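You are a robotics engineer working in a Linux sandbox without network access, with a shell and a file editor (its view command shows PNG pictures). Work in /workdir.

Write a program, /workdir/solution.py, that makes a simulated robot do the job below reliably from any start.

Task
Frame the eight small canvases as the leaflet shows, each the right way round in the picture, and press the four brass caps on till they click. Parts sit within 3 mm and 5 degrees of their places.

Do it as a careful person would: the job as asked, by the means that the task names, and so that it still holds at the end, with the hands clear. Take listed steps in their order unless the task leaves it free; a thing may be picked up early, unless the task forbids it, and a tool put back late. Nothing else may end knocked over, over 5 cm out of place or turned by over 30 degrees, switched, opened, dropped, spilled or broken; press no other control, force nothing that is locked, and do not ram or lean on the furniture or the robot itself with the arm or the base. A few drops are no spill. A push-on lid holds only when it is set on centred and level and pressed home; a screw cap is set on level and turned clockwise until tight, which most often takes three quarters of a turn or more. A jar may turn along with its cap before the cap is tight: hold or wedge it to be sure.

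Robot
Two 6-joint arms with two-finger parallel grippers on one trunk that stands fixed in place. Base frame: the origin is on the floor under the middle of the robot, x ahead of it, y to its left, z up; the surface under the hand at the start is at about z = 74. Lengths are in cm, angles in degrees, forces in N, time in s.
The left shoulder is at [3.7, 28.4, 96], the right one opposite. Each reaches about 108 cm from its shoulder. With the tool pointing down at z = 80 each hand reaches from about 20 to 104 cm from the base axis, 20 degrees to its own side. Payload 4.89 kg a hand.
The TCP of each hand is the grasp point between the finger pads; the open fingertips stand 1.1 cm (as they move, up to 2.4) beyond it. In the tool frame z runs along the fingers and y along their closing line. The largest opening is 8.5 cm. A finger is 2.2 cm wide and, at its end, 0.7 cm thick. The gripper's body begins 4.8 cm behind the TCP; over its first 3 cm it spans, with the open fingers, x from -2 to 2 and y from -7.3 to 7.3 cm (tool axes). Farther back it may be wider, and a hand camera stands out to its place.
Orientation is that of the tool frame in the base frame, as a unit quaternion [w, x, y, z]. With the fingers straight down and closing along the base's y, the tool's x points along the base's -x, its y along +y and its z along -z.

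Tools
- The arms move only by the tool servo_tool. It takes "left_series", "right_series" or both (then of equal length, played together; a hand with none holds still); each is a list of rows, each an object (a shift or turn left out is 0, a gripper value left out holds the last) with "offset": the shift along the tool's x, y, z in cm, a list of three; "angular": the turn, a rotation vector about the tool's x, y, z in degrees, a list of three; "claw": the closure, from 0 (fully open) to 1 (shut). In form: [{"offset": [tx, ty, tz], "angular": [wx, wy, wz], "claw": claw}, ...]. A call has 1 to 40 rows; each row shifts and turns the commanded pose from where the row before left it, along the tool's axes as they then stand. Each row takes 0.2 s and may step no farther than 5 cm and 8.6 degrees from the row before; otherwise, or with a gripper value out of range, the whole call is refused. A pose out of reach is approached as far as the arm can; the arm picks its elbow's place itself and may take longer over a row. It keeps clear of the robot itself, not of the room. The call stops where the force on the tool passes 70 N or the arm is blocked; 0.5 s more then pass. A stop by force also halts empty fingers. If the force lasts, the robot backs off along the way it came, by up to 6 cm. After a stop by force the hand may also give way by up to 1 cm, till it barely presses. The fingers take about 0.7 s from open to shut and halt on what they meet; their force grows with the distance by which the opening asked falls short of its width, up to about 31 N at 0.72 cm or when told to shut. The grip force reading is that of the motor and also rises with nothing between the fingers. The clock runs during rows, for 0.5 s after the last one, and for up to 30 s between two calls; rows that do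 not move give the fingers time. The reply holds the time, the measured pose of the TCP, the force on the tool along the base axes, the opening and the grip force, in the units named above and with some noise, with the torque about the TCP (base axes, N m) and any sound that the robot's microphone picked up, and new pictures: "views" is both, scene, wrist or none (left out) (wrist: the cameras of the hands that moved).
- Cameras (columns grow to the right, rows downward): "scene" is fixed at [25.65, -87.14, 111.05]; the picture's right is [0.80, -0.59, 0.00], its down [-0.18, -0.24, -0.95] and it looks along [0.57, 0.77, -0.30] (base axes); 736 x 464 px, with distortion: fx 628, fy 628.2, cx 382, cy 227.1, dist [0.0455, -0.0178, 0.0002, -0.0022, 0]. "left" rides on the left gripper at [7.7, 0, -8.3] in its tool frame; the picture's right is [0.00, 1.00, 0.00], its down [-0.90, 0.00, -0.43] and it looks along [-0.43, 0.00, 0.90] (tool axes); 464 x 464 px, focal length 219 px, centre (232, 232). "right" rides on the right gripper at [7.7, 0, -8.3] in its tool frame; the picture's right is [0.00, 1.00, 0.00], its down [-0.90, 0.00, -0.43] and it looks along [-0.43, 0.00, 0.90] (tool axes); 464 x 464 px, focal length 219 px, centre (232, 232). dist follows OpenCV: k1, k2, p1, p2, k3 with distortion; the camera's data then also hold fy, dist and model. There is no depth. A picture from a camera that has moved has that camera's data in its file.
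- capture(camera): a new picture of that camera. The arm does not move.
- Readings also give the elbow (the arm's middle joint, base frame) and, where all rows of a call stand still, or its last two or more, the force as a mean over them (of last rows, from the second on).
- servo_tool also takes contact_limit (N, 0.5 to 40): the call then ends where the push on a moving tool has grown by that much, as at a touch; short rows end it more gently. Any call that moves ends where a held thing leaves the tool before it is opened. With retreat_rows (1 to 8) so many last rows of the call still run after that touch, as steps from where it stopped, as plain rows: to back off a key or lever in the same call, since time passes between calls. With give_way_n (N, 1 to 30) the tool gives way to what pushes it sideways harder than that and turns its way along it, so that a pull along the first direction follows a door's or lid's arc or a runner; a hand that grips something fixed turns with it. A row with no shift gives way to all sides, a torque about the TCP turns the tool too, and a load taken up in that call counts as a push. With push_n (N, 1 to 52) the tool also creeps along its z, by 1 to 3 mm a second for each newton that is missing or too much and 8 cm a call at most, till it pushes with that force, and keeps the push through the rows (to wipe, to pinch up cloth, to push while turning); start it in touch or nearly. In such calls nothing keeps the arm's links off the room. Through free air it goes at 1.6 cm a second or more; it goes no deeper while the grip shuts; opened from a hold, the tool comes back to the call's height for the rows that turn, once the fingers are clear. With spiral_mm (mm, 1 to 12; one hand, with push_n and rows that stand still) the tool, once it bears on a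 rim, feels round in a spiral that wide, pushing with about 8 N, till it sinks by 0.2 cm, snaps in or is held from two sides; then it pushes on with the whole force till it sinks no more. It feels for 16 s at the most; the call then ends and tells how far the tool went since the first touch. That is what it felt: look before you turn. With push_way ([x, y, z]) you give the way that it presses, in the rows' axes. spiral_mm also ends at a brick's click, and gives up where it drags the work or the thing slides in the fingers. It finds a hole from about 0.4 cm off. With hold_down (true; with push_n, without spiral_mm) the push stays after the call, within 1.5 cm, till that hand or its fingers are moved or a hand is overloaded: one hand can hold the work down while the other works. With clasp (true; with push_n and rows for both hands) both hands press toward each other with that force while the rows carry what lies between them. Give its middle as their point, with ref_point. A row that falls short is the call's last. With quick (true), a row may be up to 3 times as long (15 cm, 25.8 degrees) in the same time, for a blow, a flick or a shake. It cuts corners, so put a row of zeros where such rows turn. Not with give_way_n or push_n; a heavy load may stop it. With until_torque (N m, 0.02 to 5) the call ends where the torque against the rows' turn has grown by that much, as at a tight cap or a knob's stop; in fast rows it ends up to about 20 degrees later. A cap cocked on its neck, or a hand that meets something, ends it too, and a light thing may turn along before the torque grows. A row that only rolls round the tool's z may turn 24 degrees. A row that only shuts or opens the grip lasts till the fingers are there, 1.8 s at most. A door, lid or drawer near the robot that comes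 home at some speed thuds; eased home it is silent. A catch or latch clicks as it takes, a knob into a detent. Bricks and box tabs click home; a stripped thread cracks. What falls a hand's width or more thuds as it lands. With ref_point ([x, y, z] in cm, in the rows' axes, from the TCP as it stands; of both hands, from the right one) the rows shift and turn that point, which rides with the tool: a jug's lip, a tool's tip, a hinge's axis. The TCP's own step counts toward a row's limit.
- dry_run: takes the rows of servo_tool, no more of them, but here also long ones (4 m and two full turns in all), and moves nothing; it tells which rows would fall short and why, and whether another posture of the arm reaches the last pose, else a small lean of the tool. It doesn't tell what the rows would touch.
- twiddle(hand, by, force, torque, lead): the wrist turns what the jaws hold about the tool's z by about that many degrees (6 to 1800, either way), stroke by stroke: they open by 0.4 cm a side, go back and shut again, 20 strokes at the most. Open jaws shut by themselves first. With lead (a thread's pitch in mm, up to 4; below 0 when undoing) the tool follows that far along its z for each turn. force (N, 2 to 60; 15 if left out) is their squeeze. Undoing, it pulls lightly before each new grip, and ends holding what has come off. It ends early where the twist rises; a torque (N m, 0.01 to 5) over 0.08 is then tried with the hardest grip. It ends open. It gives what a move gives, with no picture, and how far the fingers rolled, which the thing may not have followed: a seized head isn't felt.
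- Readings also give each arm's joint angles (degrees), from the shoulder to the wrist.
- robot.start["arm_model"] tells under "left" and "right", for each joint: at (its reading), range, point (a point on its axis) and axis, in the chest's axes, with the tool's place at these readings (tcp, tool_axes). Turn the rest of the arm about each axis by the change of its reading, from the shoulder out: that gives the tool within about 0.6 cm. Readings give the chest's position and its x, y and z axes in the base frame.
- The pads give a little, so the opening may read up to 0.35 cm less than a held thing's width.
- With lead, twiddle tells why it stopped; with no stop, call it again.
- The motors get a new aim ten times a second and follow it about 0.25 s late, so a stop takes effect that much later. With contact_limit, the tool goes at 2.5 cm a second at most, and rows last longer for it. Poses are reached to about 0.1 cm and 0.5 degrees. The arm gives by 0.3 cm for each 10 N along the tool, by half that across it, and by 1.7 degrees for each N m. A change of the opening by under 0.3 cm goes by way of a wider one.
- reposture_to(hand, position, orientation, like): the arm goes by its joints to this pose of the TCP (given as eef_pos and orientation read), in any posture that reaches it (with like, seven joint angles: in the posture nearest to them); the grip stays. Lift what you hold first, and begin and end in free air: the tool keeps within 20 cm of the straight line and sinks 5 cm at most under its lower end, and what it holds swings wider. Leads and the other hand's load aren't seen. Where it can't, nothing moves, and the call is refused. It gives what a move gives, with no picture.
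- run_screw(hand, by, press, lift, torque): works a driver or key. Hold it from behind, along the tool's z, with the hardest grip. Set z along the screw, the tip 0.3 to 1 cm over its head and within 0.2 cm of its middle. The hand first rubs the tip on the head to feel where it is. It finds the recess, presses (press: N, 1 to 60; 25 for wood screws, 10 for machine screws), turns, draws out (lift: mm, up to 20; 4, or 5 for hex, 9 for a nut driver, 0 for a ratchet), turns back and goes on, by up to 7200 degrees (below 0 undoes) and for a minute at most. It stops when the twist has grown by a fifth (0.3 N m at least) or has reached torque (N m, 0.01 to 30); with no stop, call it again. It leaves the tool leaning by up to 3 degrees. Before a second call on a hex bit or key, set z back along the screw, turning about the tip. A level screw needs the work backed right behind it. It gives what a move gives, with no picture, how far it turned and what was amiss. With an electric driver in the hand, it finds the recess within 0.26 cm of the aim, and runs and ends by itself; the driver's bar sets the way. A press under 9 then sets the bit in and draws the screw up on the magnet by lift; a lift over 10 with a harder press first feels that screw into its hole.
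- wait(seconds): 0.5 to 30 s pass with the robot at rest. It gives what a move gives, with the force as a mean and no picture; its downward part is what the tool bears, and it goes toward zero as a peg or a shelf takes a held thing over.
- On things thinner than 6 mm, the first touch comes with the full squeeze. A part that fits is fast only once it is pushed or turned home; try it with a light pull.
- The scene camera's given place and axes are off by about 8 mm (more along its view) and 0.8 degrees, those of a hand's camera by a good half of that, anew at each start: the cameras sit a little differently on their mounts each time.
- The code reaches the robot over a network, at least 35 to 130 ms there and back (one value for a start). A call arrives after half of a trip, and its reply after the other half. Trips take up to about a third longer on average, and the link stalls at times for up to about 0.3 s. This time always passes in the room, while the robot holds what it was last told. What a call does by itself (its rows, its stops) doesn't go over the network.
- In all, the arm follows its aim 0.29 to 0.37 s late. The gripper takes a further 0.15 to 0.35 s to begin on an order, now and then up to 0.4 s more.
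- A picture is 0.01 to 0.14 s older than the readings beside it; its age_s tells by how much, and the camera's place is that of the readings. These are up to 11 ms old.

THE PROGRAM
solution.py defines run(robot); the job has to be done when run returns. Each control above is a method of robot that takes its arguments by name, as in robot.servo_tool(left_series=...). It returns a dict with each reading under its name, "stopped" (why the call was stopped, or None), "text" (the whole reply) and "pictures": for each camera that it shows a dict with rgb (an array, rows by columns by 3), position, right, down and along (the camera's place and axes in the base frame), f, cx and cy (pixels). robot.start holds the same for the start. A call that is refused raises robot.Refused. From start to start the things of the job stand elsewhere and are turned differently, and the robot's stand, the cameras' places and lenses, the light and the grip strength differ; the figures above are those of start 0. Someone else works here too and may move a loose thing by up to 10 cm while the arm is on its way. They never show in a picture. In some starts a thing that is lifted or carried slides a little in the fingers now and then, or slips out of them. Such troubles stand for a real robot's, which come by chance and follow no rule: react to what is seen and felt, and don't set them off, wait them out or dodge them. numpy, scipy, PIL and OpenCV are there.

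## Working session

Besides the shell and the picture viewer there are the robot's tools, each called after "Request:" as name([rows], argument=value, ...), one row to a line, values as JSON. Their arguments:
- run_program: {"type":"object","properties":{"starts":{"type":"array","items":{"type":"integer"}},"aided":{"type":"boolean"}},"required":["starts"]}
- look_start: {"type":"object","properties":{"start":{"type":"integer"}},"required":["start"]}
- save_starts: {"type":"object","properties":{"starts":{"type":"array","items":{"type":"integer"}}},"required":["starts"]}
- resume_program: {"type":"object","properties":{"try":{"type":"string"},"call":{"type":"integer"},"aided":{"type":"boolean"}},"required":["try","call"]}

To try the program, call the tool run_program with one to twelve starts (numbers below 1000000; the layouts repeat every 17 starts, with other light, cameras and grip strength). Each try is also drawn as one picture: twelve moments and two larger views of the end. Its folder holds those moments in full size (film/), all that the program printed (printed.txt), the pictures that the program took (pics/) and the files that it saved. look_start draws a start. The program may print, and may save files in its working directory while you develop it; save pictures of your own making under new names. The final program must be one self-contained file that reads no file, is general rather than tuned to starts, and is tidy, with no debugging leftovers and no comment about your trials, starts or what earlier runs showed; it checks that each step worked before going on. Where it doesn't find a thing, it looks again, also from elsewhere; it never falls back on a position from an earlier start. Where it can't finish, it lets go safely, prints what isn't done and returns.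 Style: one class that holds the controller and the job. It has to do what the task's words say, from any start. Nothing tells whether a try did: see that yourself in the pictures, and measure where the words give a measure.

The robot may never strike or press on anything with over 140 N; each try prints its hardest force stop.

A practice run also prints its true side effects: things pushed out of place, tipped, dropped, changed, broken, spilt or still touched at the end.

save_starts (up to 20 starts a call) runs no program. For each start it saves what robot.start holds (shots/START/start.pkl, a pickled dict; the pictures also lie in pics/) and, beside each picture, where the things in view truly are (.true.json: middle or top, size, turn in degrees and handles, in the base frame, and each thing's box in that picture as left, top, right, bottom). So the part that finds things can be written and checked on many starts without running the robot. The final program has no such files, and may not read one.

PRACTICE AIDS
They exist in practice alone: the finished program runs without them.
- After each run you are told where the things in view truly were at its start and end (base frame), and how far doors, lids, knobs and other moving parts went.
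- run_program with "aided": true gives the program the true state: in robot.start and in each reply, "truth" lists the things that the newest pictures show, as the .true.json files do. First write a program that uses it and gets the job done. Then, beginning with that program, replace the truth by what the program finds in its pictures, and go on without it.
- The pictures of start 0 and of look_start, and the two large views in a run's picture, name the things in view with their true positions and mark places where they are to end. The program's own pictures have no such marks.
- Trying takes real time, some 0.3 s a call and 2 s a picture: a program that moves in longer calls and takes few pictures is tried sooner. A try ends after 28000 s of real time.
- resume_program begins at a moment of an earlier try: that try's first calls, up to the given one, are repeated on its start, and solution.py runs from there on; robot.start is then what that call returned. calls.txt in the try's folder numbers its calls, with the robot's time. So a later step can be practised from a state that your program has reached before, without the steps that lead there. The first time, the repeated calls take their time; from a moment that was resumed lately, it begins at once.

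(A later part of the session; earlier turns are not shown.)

```bash
cd /workdir/dev; cat d_ctl.py
```

```text
class Framer:
    """Drives both arms and does the job. A step that fails raises RuntimeError and is tried anew."""

    def __init__(self, robot):
        self.robot = robot
        self.reading = robot.start
        self.arms = {hand: arm_measures(robot.start, hand) for hand in SIDES}
        self.aim = {hand: self.tool(hand) for hand in SIDES}
        self.mount = {hand: np.eye(4) for hand in SIDES}
        self.white = {}
        self.working = None
        self.held = None
        self.clicked = False
        self.table = np.array([(0, 0, -99.0)])
        self.standing = np.zeros((0, 3))
        self.board = new_board()
        self.parts = ([new_canvas(colour) for colour in LAYING]
                      + [new_rail(name) for name in RAILS for _ in range(2)]
                      + [new_cap() for _ in PINS])

    # ------------------------------------------------------------ moving

    def tool(self, hand):
        w, x, y, z = self.reading[f'{hand}_orientation']
        return framed(self.reading[f'{hand}_eef_pos'], Rotation.from_quat([x, y, z, w]).as_matrix())

    def gap(self, hand):
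        return self.reading[f'{hand}_finger_gap']

    def servo(self, hand, poses, gap=None, still=0, **options):
        """Runs the tool through the poses and tells why it was stopped, if it was."""
        steps = [step_between(a, b) for a, b in zip([self.aim[hand]] + poses, poses)]
        rows = [{'offset': step[:3].tolist(), 'angular': step[3:].tolist()} for step in steps]
        rows += [{} for _ in range(still)]
        if gap is not None:
            rows[0]['claw'] = float(np.clip(1 - gap / OPEN, 0, 1))
        short = False
        for first in range(0, len(rows), 40):
            wanted = {key: value for key, value in options.items()
                      if key != 'views' or first + 40 >= len(rows)}
            self.reading = self.robot.servo_tool(**{f'{hand}_series': rows[first:first + 40]}, **wanted)
            self.clicked |= any(sound in self.reading['text'] for sound in ('snap', 'click'))
            if poses and not self.reading['stopped']:
                error = abs(step_between(poses[:first + 40][-1], self.tool(hand)))
                short = error[:3].max() > 3 or error[3:].max() > 6
            if short or self.reading['stopped']:
                break
        self.follow(hand, poses[-1] if poses else self.aim[hand], np.abs(steps + [np.zeros(6)]).sum(0))
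        if self.held:
            self.held.part.pose = self.tool(hand) @ self.held.seat
            if self.gap(hand) < self.held.width - 0.45 or 'left the tool' in (self.reading['stopped'] or ''):
                self.held.part.pose, self.held.part.sure = levelled(self.held.part.pose, TABLE), False
                self.held = None
                raise RuntimeError('it slipped out of the fingers')
        if short:
            raise RuntimeError('the arm fell short')
        return self.reading['stopped']

    def follow(self, hand, goal, travelled):
        """Keeps track of the commanded pose, from which the next rows count.

        Short moves end with a fresh small error, so their readings correct the belief in part.
        """
        error = step_between(goal, self.tool(hand))
        if self.reading['stopped']:
            self.aim[hand] = self.tool(hand)
        elif np.linalg.norm(self.reading[f'{hand}_wrist_force']) > 3:
            self.aim[hand] = goal
        elif abs(error[:3]).max() > 0.6 or abs(error[3:]).max() > 1.5:
            self.aim[hand] = self.tool(hand)
        else:
            shares = [0.0 if amount < least else 0.35 if amount < 4 else 1.0
                      for amount, least in ((travelled[:3].sum(), 0.1), (travelled[3:].sum(), 0.5))]
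            self.aim[hand] = goal @ stepped(error * np.repeat(shares, 3))

    def go(self, hand, goal, pace=4.5, **options):
        return self.servo(hand, path(self.arms[hand], self.aim[hand], goal, pace), **options)

    def grip(self, hand, gap):
        self.servo(hand, [], gap, still=1)

    def travel(self, hand, goal, gap=None, look=False):
        """Goes to a pose through free air, nearer to the robot where the straight way won't do."""
        self.use(hand)
        arm, start = self.arms[hand], self.aim[hand]
        cloud = self.cloud(self.held and self.held.part)
        routes = []
        for pull in (0, 4, 8, 14, 22, 32, 44):
            inner = [drawn_in(arm, pose, pull) for pose in (start, goal)]
            stops = [start, *(inner if pull else []), goal]
            poses = [pose for a, b in zip(stops, stops[1:]) for pose in path(arm, a, b)]
            trouble = sum(max(0.3 - posture(arm, pose)[0], 0)
                          + max(1.0 - self.room_for(pose, self.gap(hand), self.gap(hand), cloud), 0)
                          for pose in poses[:-1])
            routes.append((trouble + pull / 100, poses))
            if not trouble:
                break
        poses = min(routes, key=lambda route: route[0])[1]
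        return self.arrive(hand, poses, gap, look)

    def arrive(self, hand, poses, gap=None, look=False):
        """Runs through poses that should be free; with look, returns the picture from the last."""
        options = {'still': 2, 'views': 'wrist'} if look else {}
        if self.servo(hand, poses, gap, **options):
            raise RuntimeError('the arm was stopped on its way')
        return self.view(hand, self.reading['pictures'][hand]) if look else None

    def move(self, hand, goal, gap=None, look=False, pace=3.0):
        return self.arrive(hand, path(self.arms[hand], self.aim[hand], goal, pace), gap, look)

    def use(self, hand):
        """Makes way for this hand by parking the other."""
        if self.working not in (None, hand):
            self.park(self.working)
        self.working = hand

    def rise(self, hand):
        """Draws a low hand back along its fingers, clear of all that lies on the table."""
        arm, lack = self.arms[hand], TABLE + 12 - self.aim[hand][2, 3]
        if lack > 0:
            tool = backed(self.aim[hand], (lack + 1) / -self.aim[hand][2, 2])
            self.move(hand, drawn_in(arm, tool, 1.5 * max(1 - posture(arm, tool)[0], 0)))

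    def park(self, hand):
        self.working = hand
        self.rise(hand)
        self.travel(hand, pointing(56, 52 * SIDES[hand], TABLE + 26), None if self.held else OPEN)
        self.working = None

    # ------------------------------------------------------------ free space

    def others(self, *things):
        """The board and the loose parts besides these things, as far as their poses are known."""
        return [other for other in [self.board] + self.parts
                if other.pose is not None and other.place is None and not any(other is thing for thing in things)]

    def cloud(self, *without):
        """Points on all that stands on the table. The leaflets get a wide berth."""
        berth = corners((-2, -2.5, -2), (2, 2.5, 2))
        return np.concatenate([carried(other.pose, other.skin) for other in self.others(*without)]
                              + [(self.standing[:, None] + berth).reshape(-1, 3)])

    def room_for(self, tool, least, most, cloud):
        """The least distance between the gripper at a pose and the cloud."""
        near = cloud[(abs(cloud - backed(tool, 5)[:3, 3]) < (15, 15, 9.5)).all(1)]
        points = carried(inverse(tool), near)
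        points[:, 1] = abs(points[:, 1])
        return distance_to_boxes(points, *gripper_boxes(least, most))

    def table_margin(self, points):
        return margins(self.table, points).min()

    def footing(self, thing, pose, cloud):
        """A thing's distance, lying at a pose, from the cloud and from the table's edge."""
        low, high = thing.size * (-0.5, -0.5, -99), thing.size * (0.5, 0.5, 99)
        return (distance_to_boxes(carried(inverse(pose), cloud), low[None], high[None]),
                self.table_margin(carried(pose, slab(thing.size))))

    # ------------------------------------------------------------ seeing

    def view(self, hand, picture):
        """A picture, scaled to a white table, with the pose of the camera that took it."""
        rgb = np.float32(picture['rgb'])
        if hand not in self.white:
            colours = rgb[:250].reshape(-1, 3)
            level = colours.min(1)
            self.white[hand] = np.median(colours[level > 0.75 * np.percentile(level, 95)], 0)
        axes = np.array([picture['right'], picture['down'], picture['along']]).T
        axes = Rotation.from_matrix(axes).as_matrix()
        tool = framed(self.tool(hand)[:3, 3], axes @ np.linalg.inv(CAMERA_AXES))
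        view = SimpleNamespace(
            hand=hand, image=rgb / self.white[hand], gap=self.gap(hand), tool=tool, table=self.table,
            given=framed(carried(tool, CAMERA), axes), focal=picture['f'],
            centre=np.array([picture['cx'], picture['cy']]) - 0.5)
        view.pose = view.given @ self.mount[hand]
        view.clear = clear_of_hand(view)
        return view

    def look_from(self, hand, tool):
        return self.travel(hand, tool, None if self.held else OPEN, True)

    def survey(self, hand, x, lean):
        """A row of pictures over one hand's half of the table, from the outside in."""
        return [self.look_from(hand, camera_at(x, SIDES[hand] * y, TABLE + 34, 0, lean))
                for y in (56, 43, 30, 17, 5)]

    def calibrate(self, hand):
        """Finds how the camera really sits on the hand, from pictures of the board from all round."""
        x, y = self.board.pose[:2, 3]
        side, around = SIDES[hand], []
        for yaw, lean, height in ((0, 0, 26), (-65, 10, 21), (-25, -18, 19), (55, -5, 17),
                                  (110, -25, 21), (145, -25, 16)):
            for back in range(2, 20, 3):
                tool = flat(x - back, y + side * back / 2) @ camera_at(0, 0, TABLE + height, side * yaw, lean)
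                if posture(self.arms[hand], tool)[0] > 1:
                    around.append(self.look_from(hand, tool))
                    break
        start, mount = self.board.pose, self.mount[hand]
        slack = np.r_[LYING, 1, 1, 1, 1.5, 1.5, 1.5]
        for reach in (14, 12, 10, 8, 6, 4, 3, 2, 2, 2):
            terms = [edge_terms(view, self.board, [], reach) for view in around]
            drift = np.r_[step_between(start, self.board.pose), step_between(np.eye(4), mount)]
            step, _ = robust_step(*(np.concatenate(values) for values in zip(*terms)), reach, drift, slack)
            self.board.pose, mount = self.board.pose @ stepped(step[:6]), mount @ stepped(step[6:])
            for view in around:
                view.pose = view.given @ mount
        if fit_model(self.board, self.board.pose, around, [], STEADY, [2]).support < 0.85:
            return False
        self.mount[hand] = mount
        return True

    def check(self, thing, start, views, slack=LYING):
        """The fit of a thing near a starting pose, or None if the pictures don't show it there.

        A canvas that has been seen from close by is known by its brushwork, and so is a board
        that carries such canvases. A cap on the frame mirrors the paint, which blurs its outline.
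        """
        def distance(view):
            return np.linalg.norm(view.pose[:3, 3] - start[:3, 3])

        views = sorted(views, key=distance)[:4]
        if thing.kind == 'canvas' and thing.faces:
            fit = fit_model(thing, start, views, [], slack, (12, 10, 6, 3, 2), brush_terms)
            return fit if fit.seen > 20 and fit.support > 0.4 else None
        reach = np.clip(0.8 * views[0].focal / distance(views[0]), 3, 14)
        fit = fit_model(thing, start, views, self.others(thing), slack, np.geomspace(reach, 2, 5).round())
        mirroring = thing.kind == 'cap' and fit.pose[2, 3] > TABLE + 1.5
        if fit.seen < 12 or fit.spread[:2].max() > 0.12 or fit.support < (0.4 if mirroring else 0.6):
            return None
        if mirroring:
            return None if self.paint_shows(thing, fit.pose, views) else fit
        if thing.kind != 'canvas':
            painted = fit_model(thing, fit.pose, views, [], SEATED, (4, 2), brush_terms)
            return None if painted.seen > 20 and painted.support < 0.25 else fit
        best = max(views, key=lambda view: face_seen(view, fit.pose)[1].mean().round(1))
        right, reversed_ = (resemblance(thing, fit.pose @ flat(yaw=turn), best) for turn in (0, 180))
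        return fit if right > max(0.45, reversed_ + 0.15) else None

    def paint_shows(self, thing, pose, views):
        """Whether the brushwork that a thing at this pose would hide is seen all the same."""
        board, model = copy(self.board), copy(thing)
        board.faces = sorted(board.faces, key=lambda face: np.linalg.norm((board.pose @ face[0] - pose)[:2, 3]))[:1]
        model.pose = pose
        whole, rest = (np.concatenate([brush_terms(view, board, others, 2)[1] for view in views])
                       for others in ([], [model]))
        return whole.sum() - rest.sum() > 0.5 * (len(whole) - len(rest)) + 0.1

    def possible(self, thing, pose):
        """Whether a thing can lie at this pose: over the table, not in another thing, not in mid-air."""
        along = np.linspace(-0.35, 0.35, 9) if thing.kind == 'rail' else [0]
        points = carried(pose, [(x, 0, 1 if thing.kind in ('board', 'canvas') else 0.5) for x in along] * thing.size)
        room = np.inf
        for other in self.others(thing):
            stout = (other.high - other.low).min(1) > 0.6
            local = carried(inverse(other.pose), points)
            room = min(room, distance_to_boxes(local, other.low[stout], other.high[stout]))
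        if thing.kind == 'cap' and (room < 0.5 or min(room, points[0, 2] - TABLE) > 1.25):
            return False
        return room > 0.3 and margins(self.table, points).mean() > -3

    def guesses(self, thing, views, window, levels):
        """The possible poses, best first, at which the pictures look most like the thing."""
        scored = [entry for level in levels for entry in sightings(thing, views, window, TABLE + level)]
        poses = [pose for _, pose in sorted(scored, key=lambda entry: -entry[0]) if self.possible(thing, pose)]
        if thing is self.board and thing.pose is not None:
            poses = [pose @ flat(yaw=0 if pose[:3, 0] @ thing.pose[:3, 0] > 0 else 180) for pose in poses]
        return poses[:12]

    def find(self, thing, views, starts, fallen=False):
        """Fits a thing from several starting poses; sets its pose to the best fit, if there is one.

        A thing that may have fallen is also tried tilted, off the table top and on its other sides.
        A rail's twist is left out of its pose, since closing fingers undo it.
        """
        trials = [trial for trial in TRIALS[thing.kind] if fallen or not any(trial[:2])]
        best, best_roll = None, thing.roll
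        for start, (roll, twist, x, y, yaw) in product(starts, trials):
            if best and best.support > 0.85 and (twist or (roll, twist, x, y, yaw) == trials[0]):
                break
            turn_over(thing, roll)
            pose = start @ flat(x, y, 0, yaw) @ twisted(thing, twist)
            fit = self.check(thing, pose, views, FALLEN[thing.kind] if fallen else LYING)
            if fit and fallen and abs(carried(fit.pose, slab(thing.size * (1, 1, 0)))[:, 2] - TABLE).max() < 0.6:
                fit = self.check(thing, levelled(fit.pose, TABLE), views)
            if fit and self.possible(thing, fit.pose) and (not best or fit.support > best.support):
                best, best_roll = fit, roll
        turn_over(thing, best_roll)
        if best:
            twist = np.degrees(np.arctan2(*best.pose[2, 1:3])) if thing.kind == 'rail' else 0
            thing.pose, thing.sure = best.pose @ twisted(thing, -twist), True
        return bool(best)

    def look_round(self, thing, guess, levels):
        """Looks for a thing from three sides, at and around a pose."""
        x, y = guess[:2, 3]
        hand = self.working
        if not self.held and (not hand or y * SIDES[hand] < -15):
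            hand = 'left' if y > 0 else 'right'
        height = 27 if thing.kind in ('board', 'rail') else 21
        views = [self.overlook(hand, x + ahead, y + side, height) for ahead, side in ((0, -10), (6, 0), (0, 10))]
        if thing is not self.board:
            self.track_board(views[1])
        starts = self.guesses(thing, views, ((x - 16, x + 16), (y - 16, y + 16)), levels)
        return self.find(thing, views, starts + [guess], fallen=True)

    def search(self, thing):
        """Looks for a thing round where it last was, then wherever on the table something is like it."""
        levels = LEVELS[:1] if thing is self.board else LEVELS
        if self.working:
            self.rise(self.working)
        if thing.pose is not None and self.look_round(thing, thing.pose, levels):
            return
        visited = []
        for x, lean in SURVEYS:
            views = [view for hand in ([self.working] if self.held else SIDES) for view in self.survey(hand, x, lean)]
            for guess in self.guesses(thing, views, ROOM, levels)[:6]:
                if all(np.linalg.norm((guess - other)[:2, 3]) > 6 for other in visited):
                    visited.append(guess)
                    if self.look_round(thing, guess, levels):
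                        return
        raise RuntimeError('it is nowhere to be seen')

    def overlook(self, hand, x, y, height):
        """A picture of a spot from as nearly above it as the arm can."""
        for back in range(5, 60, 3):
            way = unit(np.array([x, y]) - self.arms[hand].base[:2])
            lean = np.clip(np.degrees(np.arctan2(back, height)) - 15, 0, 30)
            tool = camera_at(*((x, y) - back * way), TABLE + height, np.degrees(np.arctan2(*way[::-1])), lean)
            if posture(self.arms[hand], tool)[0] > 1 and self.room_for(tool, OPEN, OPEN, self.cloud()) > 3:
                break
        return self.look_from(hand, tool)

    def track_board(self, view):
        """Brings the board's pose up to date; False if it isn't where it was.

        Its edges tell the pose best, but the canvases on it are harder to mistake.
        """
        board = self.board
        others = [other for other in self.others(board) if np.linalg.norm((other.pose - view.tool)[:2, 3]) < 32]

        def by_edges(start):
            return fit_model(board, start, [view], others, 2 * STEADY, (5, 4, 3, 2, 2))

        fit = by_edges(board.pose)
        painted = fit_model(board, board.pose, [view], others, 8 * STEADY, (12, 6, 3, 2), brush_terms)
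        if painted.seen > 20:
            if painted.support < 0.25:
                return False
            if fit.support < 0.7 or np.linalg.norm((painted.pose - fit.pose)[:2, 3]) > 0.35:
                fit = by_edges(painted.pose)
        elif fit.seen < 10:
            return True
        elif fit.support < 0.7:
            fit = fit_model(board, board.pose, [view], others, 8 * STEADY, (14, 10, 6, 4, 2, 2))
            if fit.support < 0.5 or fit.spread[:2].max() > 0.04:
                return False
        board.pose = fit.pose
        return True

    def take_stock(self):
        """Surveys the table, calibrates both cameras and finds all the parts.

        Short rails are found before long ones, so that none is taken for the end of a long one.
        """
        for hand in SIDES:
            self.park(hand)
        taken = []
        for x, lean in SURVEYS[:1] + SURVEYS:
            views = [view for hand in SIDES for view in self.survey(hand, x, lean)]
            taken += views
            self.board.pose = next(iter(self.guesses(self.board, views, ROOM, LEVELS[:1])), None)
            if self.board.pose is not None and self.calibrate('right') and self.calibrate('left'):
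                break
        else:
            raise RuntimeError('the board was not found')
        self.board.pose = self.board.pose @ flat(yaw=0 if self.board.pose[0, 1] > 0 else 180)
        for view in taken:
            view.pose = view.given @ self.mount[view.hand]
        self.table = table_outline(taken)
        points = standing_points(views)
        self.standing = points[(abs(carried(inverse(self.board.pose), points)) > (17, 13, 99)).any(1)]
        for view in views:
            view.table = self.table
        for part in sorted(self.parts, key=lambda part: (part.kind == 'cap', part.size[0])):
            self.find(part, views, self.guesses(part, views, ROOM, LEVELS[:1]))
        for part in self.parts:
            if part.pose is None:
                self.attempt(part.name, self.search, part)
```

```bash
cd /workdir/dev; cat e_job.py
```

```text
    # ------------------------------------------------------------ planning

    def places(self, part):
        """The free places for a part, as poses on the board."""
        level = BOARD[2]
        if part.kind == 'canvas':
            free = [flat(*SLOTS[COLOURS.index(part.name)], level)]
        elif part.name == 'long rail':
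            free = [flat(0, side * PINS[0][1], level) for side in (1, -1)]
        elif part.name == 'short rail':
            free = [flat(side * PINS[0][0], 0, level, 90) for side in (1, -1)]
        else:
            free = [flat(x, y, level + RAILS['long rail'][2]) for x, y in PINS]
        taken = [other.place for other in self.parts if other.name == part.name and other.place is not None]
        return [place for place in free if all(np.linalg.norm((place - t)[:2, 3]) > 1 for t in taken)]

    def holds(self, choices, pose, cloud=None, placing=False):
        """For each hand and style, the cheapest of these grips that works on a part at a pose."""
        best = {}
        for hand, grip in product(SIDES, choices):
            tool = pose @ grip.tool
            cost = grip.cost / 2 + strain(self.arms[hand], tool)
            key = (hand, grip.style)
            if cost >= best.get(key, (np.inf,))[0] or (placing and grip.banked):
                continue
            if cloud is not None:
                opening = grip.width + 0.5 if placing else grip.opening
                room = self.room_for(tool, grip.width, opening, cloud)
                cost += np.inf if room < 0.1 else 0.0 if placing else 3 * max(0.9 - room, 0)
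            if cost < best.get(key, (np.inf,))[0]:
                best[key] = (cost, grip)
        return best

    def plan(self, part):
        """Chooses hand and grip, and a place on the board or else a spot for a new grip."""
        cloud = self.cloud(part)
        picks = self.holds(grips(part), part.pose, cloud)
        if not picks:
            raise RuntimeError('no grip reaches it')
        if part.roll:
            return self.plan_righting(part, picks, cloud)
        settings = [(self.holds(grips(part), self.board.pose @ place, cloud, True), place)
                    for place in self.places(part)]
        settings = [(options, place) for options, place in settings if options]
        if not settings:
            raise RuntimeError('its place is out of reach')
        direct = [(picks[key][0] + options[key][0], key, place)
                  for options, place in settings for key in options if key in picks]
        cost, key, place = min(direct, key=lambda entry: entry[0], default=(np.inf, None, None))
        first = min(picks, key=lambda way: picks[way][0])
        options = min((options for options, _ in settings), key=lambda o: min(c for c, _ in o.values()))
        if cost > picks[first][0] + min(c for c, _ in options.values()) + 4.5:
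            spot = self.stopover(part, first, options, cloud)
            if spot is not None:
                return SimpleNamespace(hand=first[0], grip=picks[first][1], place=None, spot=spot)
        if key is None:
            raise RuntimeError('no way to bring it to its place')
        return SimpleNamespace(hand=key[0], grip=picks[key][1], place=place, spot=None)

    def plan_righting(self, part, picks, cloud):
        """Chooses hand and grip, and a spot for tipping the part or else for a new grip."""
        onward = {(hand, 'tipping'): (0.0, None) for hand in SIDES}
        for way in sorted(picks, key=lambda way: (way[1] != 'tipping', picks[way][0])):
            hand, grip = way[0], picks[way][1]
            if onward.pop(way, None):
                spot = self.tipping_spot(part, self.arms[hand], grip, cloud)
            else:
                spot = self.stopover(part, way, onward, cloud) if onward else None
            if spot is not None:
                return SimpleNamespace(hand=hand, grip=grip, place=None, spot=spot)
        raise RuntimeError('there is no room to set it upright')

    def tipping_spot(self, part, arm, grip, cloud):
        """A spot where the hand can tilt across the arm's plane, which keeps the wrist off the table."""
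        def effort(spot):
            tool = spot @ tipping(part) @ grip.tool
            room = self.room_for(tool, grip.width, grip.opening, cloud)
            return (strain(arm, spot @ grip.tool) + strain(arm, tool) + (np.inf if room < 1 else max(4 - room, 0))
                    + 10 * abs(tool[:2, 2] @ unit(spot[:2, 3] - arm.base[:2])))

        return self.free_spot(part, cloud, effort)

    def stopover(self, part, way, onward, cloud):
        """A free spot where a part held one way can be laid down and taken up another way."""
        hand, style = way
        seats = grips(part)
        arriving = [grip for grip in seats if grip.style == style]
        leaving = sorted(((cost + grip.cost / 2, side, grip) for (side, kept), (cost, _) in onward.items()
                          for grip in seats if grip.style == kept), key=lambda entry: entry[0])[:12]

        def effort(spot):
            return (min(strain(self.arms[hand], spot @ grip.tool) for grip in arriving)
                    + min(rest + strain(self.arms[side], spot @ grip.tool) for rest, side, grip in leaving))

        return self.free_spot(part, cloud, effort, 360 if part.kind == 'cap' and not part.roll else 30)

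    def free_spot(self, part, cloud, effort, turn=30):
        """The best pose for a part on the open table: near by, roomy and of little effort."""
        ground = np.unique(np.round(cloud * (1, 1, 0)), axis=0)
        best, lowest = None, np.inf
        for x, y, yaw in product(range(66, 92, 3), range(-54, 58, 3), range(0, 360, turn)):
            spot = flat(x, y, TABLE, yaw)
            cost = np.linalg.norm((spot - part.pose)[:2, 3]) / 40
            if cost >= lowest:
                continue
            room, margin = self.footing(part, spot, ground[(abs(ground[:, :2] - (x, y)) < 20).all(1)])
            cost += max(4.5 - room, 0) + max(5 - margin, 0) / 2
            if min(room, margin) >= 2 and cost < lowest:
                cost += effort(spot)
                if cost < lowest:
                    best, lowest = spot, cost
        return best

    def board_station(self):
        """Where the board can slide to, so that the arms reach it best and it crowds no loose part."""
        riding = [part for part in self.others(self.board) if aloft(part)]
        ground = np.unique(np.round(self.cloud(self.board, *riding) * (2, 2, 0)) / 2, axis=0)
        start = self.board.pose
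        least = min(1.0, self.footing(self.board, start, ground)[0] - 0.2)
        jobs = [(place[:3, 3], int(part.pose[1, 3] < 0), part.kind == 'rail', 1 / len(self.places(part)))
                for part in self.others(self.board) for place in self.places(part)]
        if not jobs:
            return start
        points, hands, rails, shares = (np.array(values) for values in zip(*jobs))
        shoulders = np.array([self.arms[hand].base for hand in SIDES])
        stations = []
        for dx, dy, turn in product(range(-16, 4), range(-20, 21, 2), range(-24, 25, 4)):
            pose = flat(dx, dy) @ start @ flat(yaw=turn)
            room, margin = self.footing(self.board, pose, ground)
            if (margin > 2 and room > least) or not (dx or dy or turn):
                spans = np.linalg.norm((carried(pose, points)[:, None] - shoulders)[..., :2], axis=2)
                cost = (shares * (1 + 3 * rails)) @ np.maximum(spans[range(len(hands)), hands] - 89, 0) ** 2 / 30
                cost += rails @ np.maximum(spans.min(1) - 90.5, 0) ** 2 / 4
                cost += max(5 - margin, 0) ** 2 / 4 + 12 * max(2.7 - room, 0) ** 2
                cost += np.hypot(dx, dy) / 10 + abs(turn) / 20 + bool(dx or dy or turn)
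                stations.append((cost, dx, dy, turn))
        for _, dx, dy, turn in sorted(stations):
            poses = (flat(s * dx, s * dy) @ start @ flat(yaw=s * turn) for s in np.linspace(1, 0.1, 10))
            if all(self.footing(self.board, pose, ground)[0] > least for pose in poses):
                return flat(dx, dy) @ start @ flat(yaw=turn)
        return start

    def handle(self, station):
        """The best hand, tool pose on the board and width for sliding the board to a station.

        It is held by a bare block, or by the canvas on one.
        """
        choices = []
        for canvas, hand, yaw, lean in product(self.parts[:len(SLOTS)], SIDES, (90, 270), (0, -12, 12)):
            if canvas.place is None:
                place, width, height = self.places(canvas)[0], BLOCK[0], 0.12
            else:
                place, width, height = canvas.place, CANVAS[0], 1.05
            seat = place @ backed(pointing(0, 0, height + abs(lean) / 50, yaw, lean), fingertip(width))
            cost = sum(strain(self.arms[hand], pose @ seat) for pose in (self.board.pose, station))
            cost += abs(place[0, 3]) / 3 + abs(lean) / 12 + (hand != self.working) / 2
            choices.append((cost, hand, seat, width))
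        return min(choices, key=lambda choice: choice[0])[1:]

    # ------------------------------------------------------------ handling

    def draw_board_near(self):
        """Slides the board to where it is easy to work on."""
        for _ in range(3):
            station = self.board_station()
            if np.allclose(station, self.board.pose):
                return
            hand, seat, width = self.handle(station)
            opening = width + (1.2 if width == BLOCK[0] else 0.6)
            if not (self.track_board(self.travel(hand, backed(self.board.pose @ seat, 9), opening, True))
                    and self.track_board(self.move(hand, backed(self.board.pose @ seat, 2), look=True))):
                self.search(self.board)
                continue
            gripped = not self.go(hand, self.board.pose @ seat, 0.4, contact_limit=5)
            if gripped:
                self.grip(hand, 0)
                gripped = abs(self.gap(hand) - width) < 0.4
            if gripped:
                self.go(hand, station @ seat, 0.6, contact_limit=15)
                self.board.pose = levelled(self.tool(hand) @ inverse(seat), TABLE)
            self.grip(hand, opening)
            if not self.track_board(self.move(hand, backed(self.aim[hand], 11), look=True)):
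                self.search(self.board)

    def spot_again(self, part, view):
        """Finds a loose part in a new picture; True if it is still about where it was."""
        before = part.pose
        fit = self.check(part, before, [view])
        if not fit:
            self.search(part)
            return False
        round_ = part.kind == 'cap' and part.roll != 90
        part.pose = fit.pose @ flat(yaw=round_ * (yaw_of(before) - yaw_of(fit.pose)))
        return np.linalg.norm((fit.pose - before)[:2, 3]) < 0.8

    def pick(self, part):
        """Takes up a part, looking at it twice on the way down, and returns the plan for it."""
        for _ in range(4):
            plan = self.plan(part)
            hand, grip = plan.hand, plan.grip
            if not self.spot_again(part, self.travel(hand, backed(part.pose @ grip.tool, 9), grip.opening, True)):
                continue
            view = self.move(hand, backed(part.pose @ grip.tool, part.size[2] + 0.6), look=True)
            if self.spot_again(part, view):
                break
        else:
            raise RuntimeError('it keeps moving')
        if part.kind == 'canvas':
            part.faces = [(np.eye(4), face_seen(view, part.pose))]
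        self.grasp(part, hand, grip)
        if part.kind == 'rail' and not part.roll:
            self.gauge(self.arrive(hand, [], look=True))
        return plan

    def grasp(self, part, hand, grip):
        """Lowers the open fingers round a part and closes them on it."""
        tool = part.pose @ grip.tool
        self.move(hand, backed(tool, part.size[2]))
        if self.go(hand, tool, 0.4, contact_limit=5) and (self.tool(hand) - tool)[2, 3] > 0.45:
            raise RuntimeError('the fingers met something')
        self.grip(hand, 0)
        if not grip.width - 0.35 < self.gap(hand) < grip.opening - 0.6:
            raise RuntimeError('the fingers did not close on it')
        error = step_between(tool, self.tool(hand)) * (1, 0, 1, 0, 1, 0)
        self.held = SimpleNamespace(part=part, hand=hand, seat=inverse(grip.tool @ stepped(error)),
                                    width=grip.width, origin=part.pose, gauged=False, askew=False)
        self.clicked = False

    def rescue(self, part):
        """Lifts a rail or cap off what it fell on and lays it on the open table."""
        picks = self.holds(deep_grips(part), part.pose, self.cloud(part))
        if not picks:
            raise RuntimeError('no grip reaches it where it fell')
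        (hand, _), (_, grip) = min(picks.items(), key=lambda pick: pick[1][0])
        self.travel(hand, backed(part.pose @ grip.tool, 9), grip.opening)
        self.grasp(part, hand, grip)
        self.put_aside()
        part.sure = False

    def carry(self, goal):
        """Lifts the held part clear of the pins and brings it over a pose; returns that pose.

        An upright rail or cap is turned whichever way suits the arm.
        """
        held, arm = self.held, self.arms[self.held.hand]
        cloud = self.cloud(held.part)
        turns = [0] if held.part.roll else {'canvas': [0], 'rail': [0, 180], 'cap': range(0, 360, 5)}[held.part.kind]

        def cost(pose):
            tool = pose @ inverse(held.seat)
            spare, _, spin = posture(arm, tool)
            return (min(strain(arm, tool), 50 - spare) + abs(spin - posture(arm, self.aim[held.hand])[2]) / 400
                    + 30 * max(0.2 - self.room_for(tool, held.width, held.width + 0.5, cloud), 0))

        goal = min((goal @ flat(yaw=turn) for turn in turns), key=cost)
        height = TABLE + PIN_TOP + (4 if held.askew else 1.5 if held.part.kind == 'cap' else 0.8)
        lowest = carried(held.part.pose, slab(held.part.size))[:, 2].min()
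        self.move(held.hand, raised(self.aim[held.hand], max(height - lowest, 0)), pace=1.5)
        self.travel(held.hand, raised(goal, height - goal[2, 3]) @ inverse(held.seat))
        return goal

    def gauge(self, view):
        """Measures how the held part sits in the fingers, between whose pads it may have slid.

        Once a rail has been measured, what is likely to change is its tilt about the pads.
        """
        held = self.held
        part, start = held.part, view.tool @ held.seat
        if part.kind == 'canvas':
            across = abs(held.seat[1, :3]) > 0.5
            sliding = np.r_[~across, across]
            fit = fit_model(part, start, [view], [], np.where(sliding, (0.6, 0.6, 0.6, 6, 6, 6), 0.2),
                            (12, 6, 3, 2), brush_terms)
            fit.pose = start @ stepped(step_between(start, fit.pose) * sliding)
        else:
            slack = GRIPPED[part.kind]
            if part.kind == 'rail' and held.gauged:
                x, _, z = np.radians(carried(inverse(held.seat), (0, 0, 1.8)))
                slack = np.vstack([np.diag(slack * (1, 1, 0.1, 1, 1, 1)), 4 * np.array([-z, 0, x, 0, 1, 0])])
            firm = fit_model(part, start, [view], self.others(part), slack, (12, 8, 4, 3, 2, 2))
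            slid = fit_model(part, start, [view], self.others(part), SLID[part.kind], (20, 14, 10, 6, 4, 2, 2))
            fit = slid if slid.support > firm.support + 0.15 else firm
            held.askew = fit.seen > 30 and fit.support < 0.25
        if fit.support > 0.6:
            held.seat, held.gauged = inverse(view.tool) @ fit.pose, True
            part.pose = fit.pose

    def let_go(self):
        """Opens the fingers, backs off and returns a picture from there."""
        held, self.held = self.held, None
        self.grip(held.hand, min(max(held.width, self.gap(held.hand)) + 0.4, OPEN))
        self.move(held.hand, backed(self.aim[held.hand], 2.5), pace=1.2)
        return self.move(held.hand, backed(self.aim[held.hand], 8), look=True)

    def lay_down(self, spot):
        held = self.held
        spot = self.carry(spot)
        self.gauge(self.move(held.hand, raised(spot, 1.5) @ inverse(held.seat), look=True))
        self.move(held.hand, raised(spot, 1.0) @ inverse(held.seat))
        self.go(held.hand, raised(spot, -0.6) @ inverse(held.seat), 0.15, contact_limit=2.5)
        self.let_go()
        held.part.pose = spot

    def tip_over(self, spot):
        """Sets the held part down on its edge and lets it settle on its next side."""
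        hand, part = self.held.hand, self.held.part
        tool = self.carry(spot) @ tipping(part) @ inverse(self.held.seat)
        self.move(hand, raised(tool, 3))
        self.move(hand, raised(tool, 1))
        self.go(hand, raised(tool, -0.6), 0.15, contact_limit=2.5)
        self.let_go()
        part.pose, part.sure = spot, False

    def line_up(self, goal):
        """Brings the held part to a pose close by, and again with a small swing if it lands askew."""
        held = self.held
        tool = goal @ inverse(held.seat)
        self.move(held.hand, tool)
        for _ in range(6):
            if np.radians(abs(step_between(goal, held.part.pose)[5])) * held.part.size[0] < 0.06:
                return
            self.arrive(held.hand, [raised(tool, 0.12) @ flat(yaw=0.7), tool])

    def take_aim(self, place, height):
        """Measures the held part and the board in one picture; False if the board has moved.

        A rail or cap is held a little to one side for it, where it hides no edge, but over the table.
        """
        held = self.held
        pose = raised(self.board.pose @ place, height)
        outward = self.board.pose[:3, :2] @ unit(place[:2, 3])
        asides = [flat(*(out * outward)) @ pose for out in (3.5, 2.5, -3.5) if held.part.kind != 'canvas']
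        pose = next((aside for aside in asides if self.table_margin(aside[None, :3, 3]) > 2.5
                     and posture(self.arms[held.hand], aside @ inverse(held.seat))[0] > 0.3), pose)
        view = self.move(held.hand, pose @ inverse(held.seat), look=True)
        self.gauge(view)
        if held.askew:
            raise RuntimeError('it sits askew in the fingers')
        return self.track_board(view)

    def fit(self, place):
        """Brings the held part over its place, lines it up by sight and lowers it home by feel."""
        held = self.held
        hand, part = held.hand, held.part
        place = inverse(self.board.pose) @ self.carry(self.board.pose @ place)
        entry = BLOCK[2] if part.kind == 'canvas' else PIN_TOP - place[2, 3] - part.low[0, 2]
        hover = entry + 0.8 + part.low[0, 2]
        seat = {'canvas': self.seat_canvas, 'rail': self.seat_rail, 'cap': self.seat_cap}[part.kind]
        for attempt in range(5):
            if not self.take_aim(place, hover):
                self.search(self.board)
                place = inverse(self.board.pose) @ self.carry(self.board.pose @ place)
                if posture(self.arms[hand], raised(self.board.pose @ place, hover) @ inverse(held.seat))[0] < 0.2:
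                    raise RuntimeError('its place is now out of reach')
                self.take_aim(place, hover)
            radius, angle = 0.08 * np.sqrt(max(attempt - 1, 0)), 2.4 * attempt
            goal = flat(radius * np.cos(angle), radius * np.sin(angle)) @ self.board.pose @ place
            self.move(hand, raised(goal, hover) @ inverse(held.seat))
            self.line_up(raised(goal, entry + 0.4))
            if seat(goal @ inverse(held.seat), entry):
                return place
            self.move(hand, raised(self.aim[hand], goal[2, 3] + hover - part.pose[2, 3]), pace=0.5)
        raise RuntimeError('it would not go home')

    def set_down(self, tool):
        """Lowers the hand till it touches; True if that is at the given pose."""
        hand = self.held.hand
        self.go(hand, raised(tool, -0.5), 0.2, contact_limit=5)
        return self.tool(hand)[2, 3] - tool[2, 3] < 0.45

    def seat_canvas(self, tool, entry):
        return not self.go(self.held.hand, raised(tool, entry - 0.5), 0.09, contact_limit=4) and self.set_down(tool)

    def step_past(self, tool, level):
        """Steps a rail down past a level. If it comes to rest there, tells the twist on the hand."""
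        hand = self.held.hand
        for depth in np.linspace(-0.1, 0.5, 5):
            self.move(hand, raised(tool, level - depth))
            twist = self.reading[f'{hand}_torque'] @ tool[:3, 1]
            if abs(twist) > 0.19 or self.reading[f'{hand}_wrist_force'][2] > 3.5:
                return twist
        return None

    def seat_rail(self, tool, entry):
        """Lowers a rail over its pins, keeping it to the outside, where the laps have most room.

        A short rail that still rests on a shoulder is lifted and moved away from that end.
        """
        hand, part = self.held.hand, self.held.part
        outward = unit((part.pose - self.board.pose)[:3, 3] * (1, 1, 0))
        if self.step_past(tool, entry) is not None:
            return False
        if part.name == 'long rail':
            return self.set_down(tool) and not self.go(hand, flat(*(0.15 * outward)) @ self.aim[hand])
        shoulder, shift = part.low[0, 2], 0.1 * outward
        for _ in range(4):
            self.arrive(hand, [raised(tool, shoulder + 0.3), raised(flat(*shift) @ tool, shoulder + 0.3)])
            tool = flat(*shift) @ tool
            twist = self.step_past(tool, shoulder)
            if twist is None:
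                return self.set_down(tool)
            shift = 0.1 * np.cross(tool[:3, 1], (0, 0, 1)) * np.clip(twist / 0.19, -1, 1) + 0.05 * outward
        return False

    def seat_cap(self, tool, entry):
        """Sets a cap over its pin, feeling round if it lands on the tip, and presses it down."""
        hand = self.held.hand

        def threaded():
            return (self.tool(hand) - tool)[2, 3] < entry - 0.3

        self.go(hand, raised(tool, entry - 0.55), 0.08, contact_limit=4)
        if not threaded():
            self.servo(hand, [], still=2, push_n=9, spiral_mm=4, push_way=(-tool[2, :3]).tolist())
        if not threaded():
            return False
        return self.clicked or self.go(hand, raised(self.tool(hand), -2.5), 0.08, contact_limit=20) or self.clicked

    def press_cap(self, cap, place):
        """Presses a cap that sits on its pin home from above, with the shut fingertips."""
        options = self.holds(grips(cap), self.board.pose @ place, self.cloud(cap), True)
        if not options:
            raise RuntimeError('its place is out of reach')
        (hand, _), (_, grip) = min(options.items(), key=lambda option: option[1][0])
        axes = (self.board.pose @ place @ grip.tool)[:3, :3]
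        tip = (-np.clip(axes[2, 0] / 0.2, -0.9, 0.9), 0, fingertip(0))
        for force in (22, 35):
            tool = framed(carried(self.board.pose @ place, (0, 0, CAP[2])) - axes @ tip, axes)
            self.travel(hand, backed(raised(tool, 2), 7), 0)
            self.move(hand, raised(tool, 2))
            self.go(hand, raised(tool, -2), 0.15, contact_limit=force)
            self.move(hand, raised(tool, 2))
            self.track_board(self.move(hand, backed(raised(tool, 2), 7), OPEN, True))
            if self.clicked:
                return
        raise RuntimeError('it did not click')

    def verify(self, part, place, view):
        """Where on the board a part that was let go is seen, if that is its place."""
        for again in (False, True):
            if again:
                view = self.overlook(view.hand, *part.pose[:2, 3], 20)
            self.track_board(view)
            if part.kind == 'cap' and self.clicked:
                return place
            fit = fit_model(part, self.board.pose @ place, [view], self.others(part), SEATED, (6, 4, 2, 2),
                            brush_terms if part.kind == 'canvas' else edge_terms)
            error = step_between(self.board.pose @ place, fit.pose)
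            if fit.support > 0.5 and abs(error[:2]).max() < 0.5 and abs(error[5]) < 4:
                return place @ stepped(np.clip(error, -PLAY, PLAY))
        raise RuntimeError('it is not in its place')

    def place_under(self, part):
        """The free place in which a part lies already, or None."""
        points = slab(part.size * (0, 0, 0) if part.kind == 'cap' else part.size)
        for place, turn in product(self.places(part), (0, 180) if part.kind == 'rail' else (0,)):
            apart = carried(part.pose, points) - carried(self.board.pose @ place @ flat(yaw=turn), points)
            if (abs(apart) < (0.5, 0.5, 0.8 if part.kind == 'cap' else 0.5)).all():
                return place
        return None

    def bring(self, part):
        """Takes one part to its place, or to a spot from which it can go there."""
        place = None if part.roll else self.place_under(part)
        if place is None:
            if part.kind != 'canvas' and aloft(part):
                self.rescue(part)
                return
            self.clear_the_way(part)
            plan = self.pick(part)
            if plan.spot is not None:
                (self.tip_over if plan.grip.style == 'tipping' else self.lay_down)(plan.spot)
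                return
            place = self.fit(plan.place)
            place = self.verify(part, place, self.let_go())
        if part.kind == 'cap' and not self.clicked:
            self.press_cap(part, place)
        part.place, self.clicked = place, False
        self.board = new_board(self.board.pose, [other for other in self.parts if other.place is not None])

    def clear_the_way(self, part):
        """Moves the board if it is hard to reach or crowds the part, and then a neighbour that does."""
        def open_grips(*without):
            return [grip for _, grip in self.holds(grips(part), part.pose, self.cloud(part, *without)).values()]

        costs = [cost for place in self.places(part)
                 for cost, _ in self.holds(grips(part), self.board.pose @ place, placing=True).values()]
        if (min(costs, default=np.inf) > 1.5 and not part.roll) or all(grip.banked for grip in open_grips()):
            self.draw_board_near()
        if not open_grips():
            neighbours = sorted(self.others(part, self.board),
                                key=lambda other: self.footing(part, part.pose, carried(other.pose, other.skin)))
            if neighbours and open_grips(*neighbours[:2]):
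                self.pick(next((other for other in neighbours[:2] if open_grips(other)), neighbours[0]))
                self.put_aside()

    def put_aside(self):
        """Lays the held part on a free spot near by, or else back where it was."""
        held = self.held
        spot = self.free_spot(held.part, self.cloud(held.part),
                              lambda spot: strain(self.arms[held.hand], spot @ inverse(held.seat)))
        self.lay_down(held.origin if spot is None else spot)

    def put_straight_down(self):
        hand, part = self.held.hand, self.held.part
        self.go(hand, raised(self.aim[hand], TABLE - 0.6 - part.pose[2, 3]), 0.2, contact_limit=2.5)
        self.let_go()

    def back_off(self):
        hand = self.working
        if hand and self.aim[hand][2, 3] < TABLE + 11:
            self.grip(hand, max(self.gap(hand), 1) + 0.8)
            self.rise(hand)

    # ------------------------------------------------------------ the job

    def attempt(self, name, step, *arguments):
        """Runs a step and tells if it went through; if not, says why."""
        try:
            step(*arguments)
        except (RuntimeError, self.robot.Refused) as trouble:
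            print(f'{name}: {trouble}')
            return False
        return True

    def recover(self):
        """After a failed step, lays down what the hand holds and draws it back from the table."""
        for step in (self.put_aside, self.put_aside, self.put_straight_down):
            if self.held:
                self.attempt('laying down', step)
        if not self.held:
            self.attempt('backing off', self.back_off)

    def next_part(self):
        """A part that has gone astray, or else the next in the leaflet's order.

        Of like parts, one that lies on the board goes first and one that gave trouble last.
        """
        waiting = [part for part in self.parts if part.place is None]
        astray = [part for part in waiting if part.pose is not None and not part.sure]
        return min(astray or [part for part in waiting if part.name == waiting[0].name],
                   key=lambda part: (not aloft(part), part.troubles), default=None)

    def assemble(self):
        for _ in range(8 * len(self.parts)):
            part = self.next_part()
            if part is None or part.troubles > 6 or self.held:
                return
            if not self.attempt(part.name, self.bring if part.sure else self.search, part):
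                part.troubles, part.sure = part.troubles + 1, False
                self.recover()

    def work(self):
        if any(self.attempt('survey', self.take_stock) for _ in range(2)):
            if not self.attempt('board', self.draw_board_near):
                self.recover()
            self.assemble()
        self.attempt('parking', self.park, self.working or 'left')
        missing = [part.name for part in self.parts if part.place is None]
        print('Not fitted: ' + ', '.join(missing) if missing else 'The picture is framed and all four caps clicked.')


def run(robot):
    Framer(robot).work()
```

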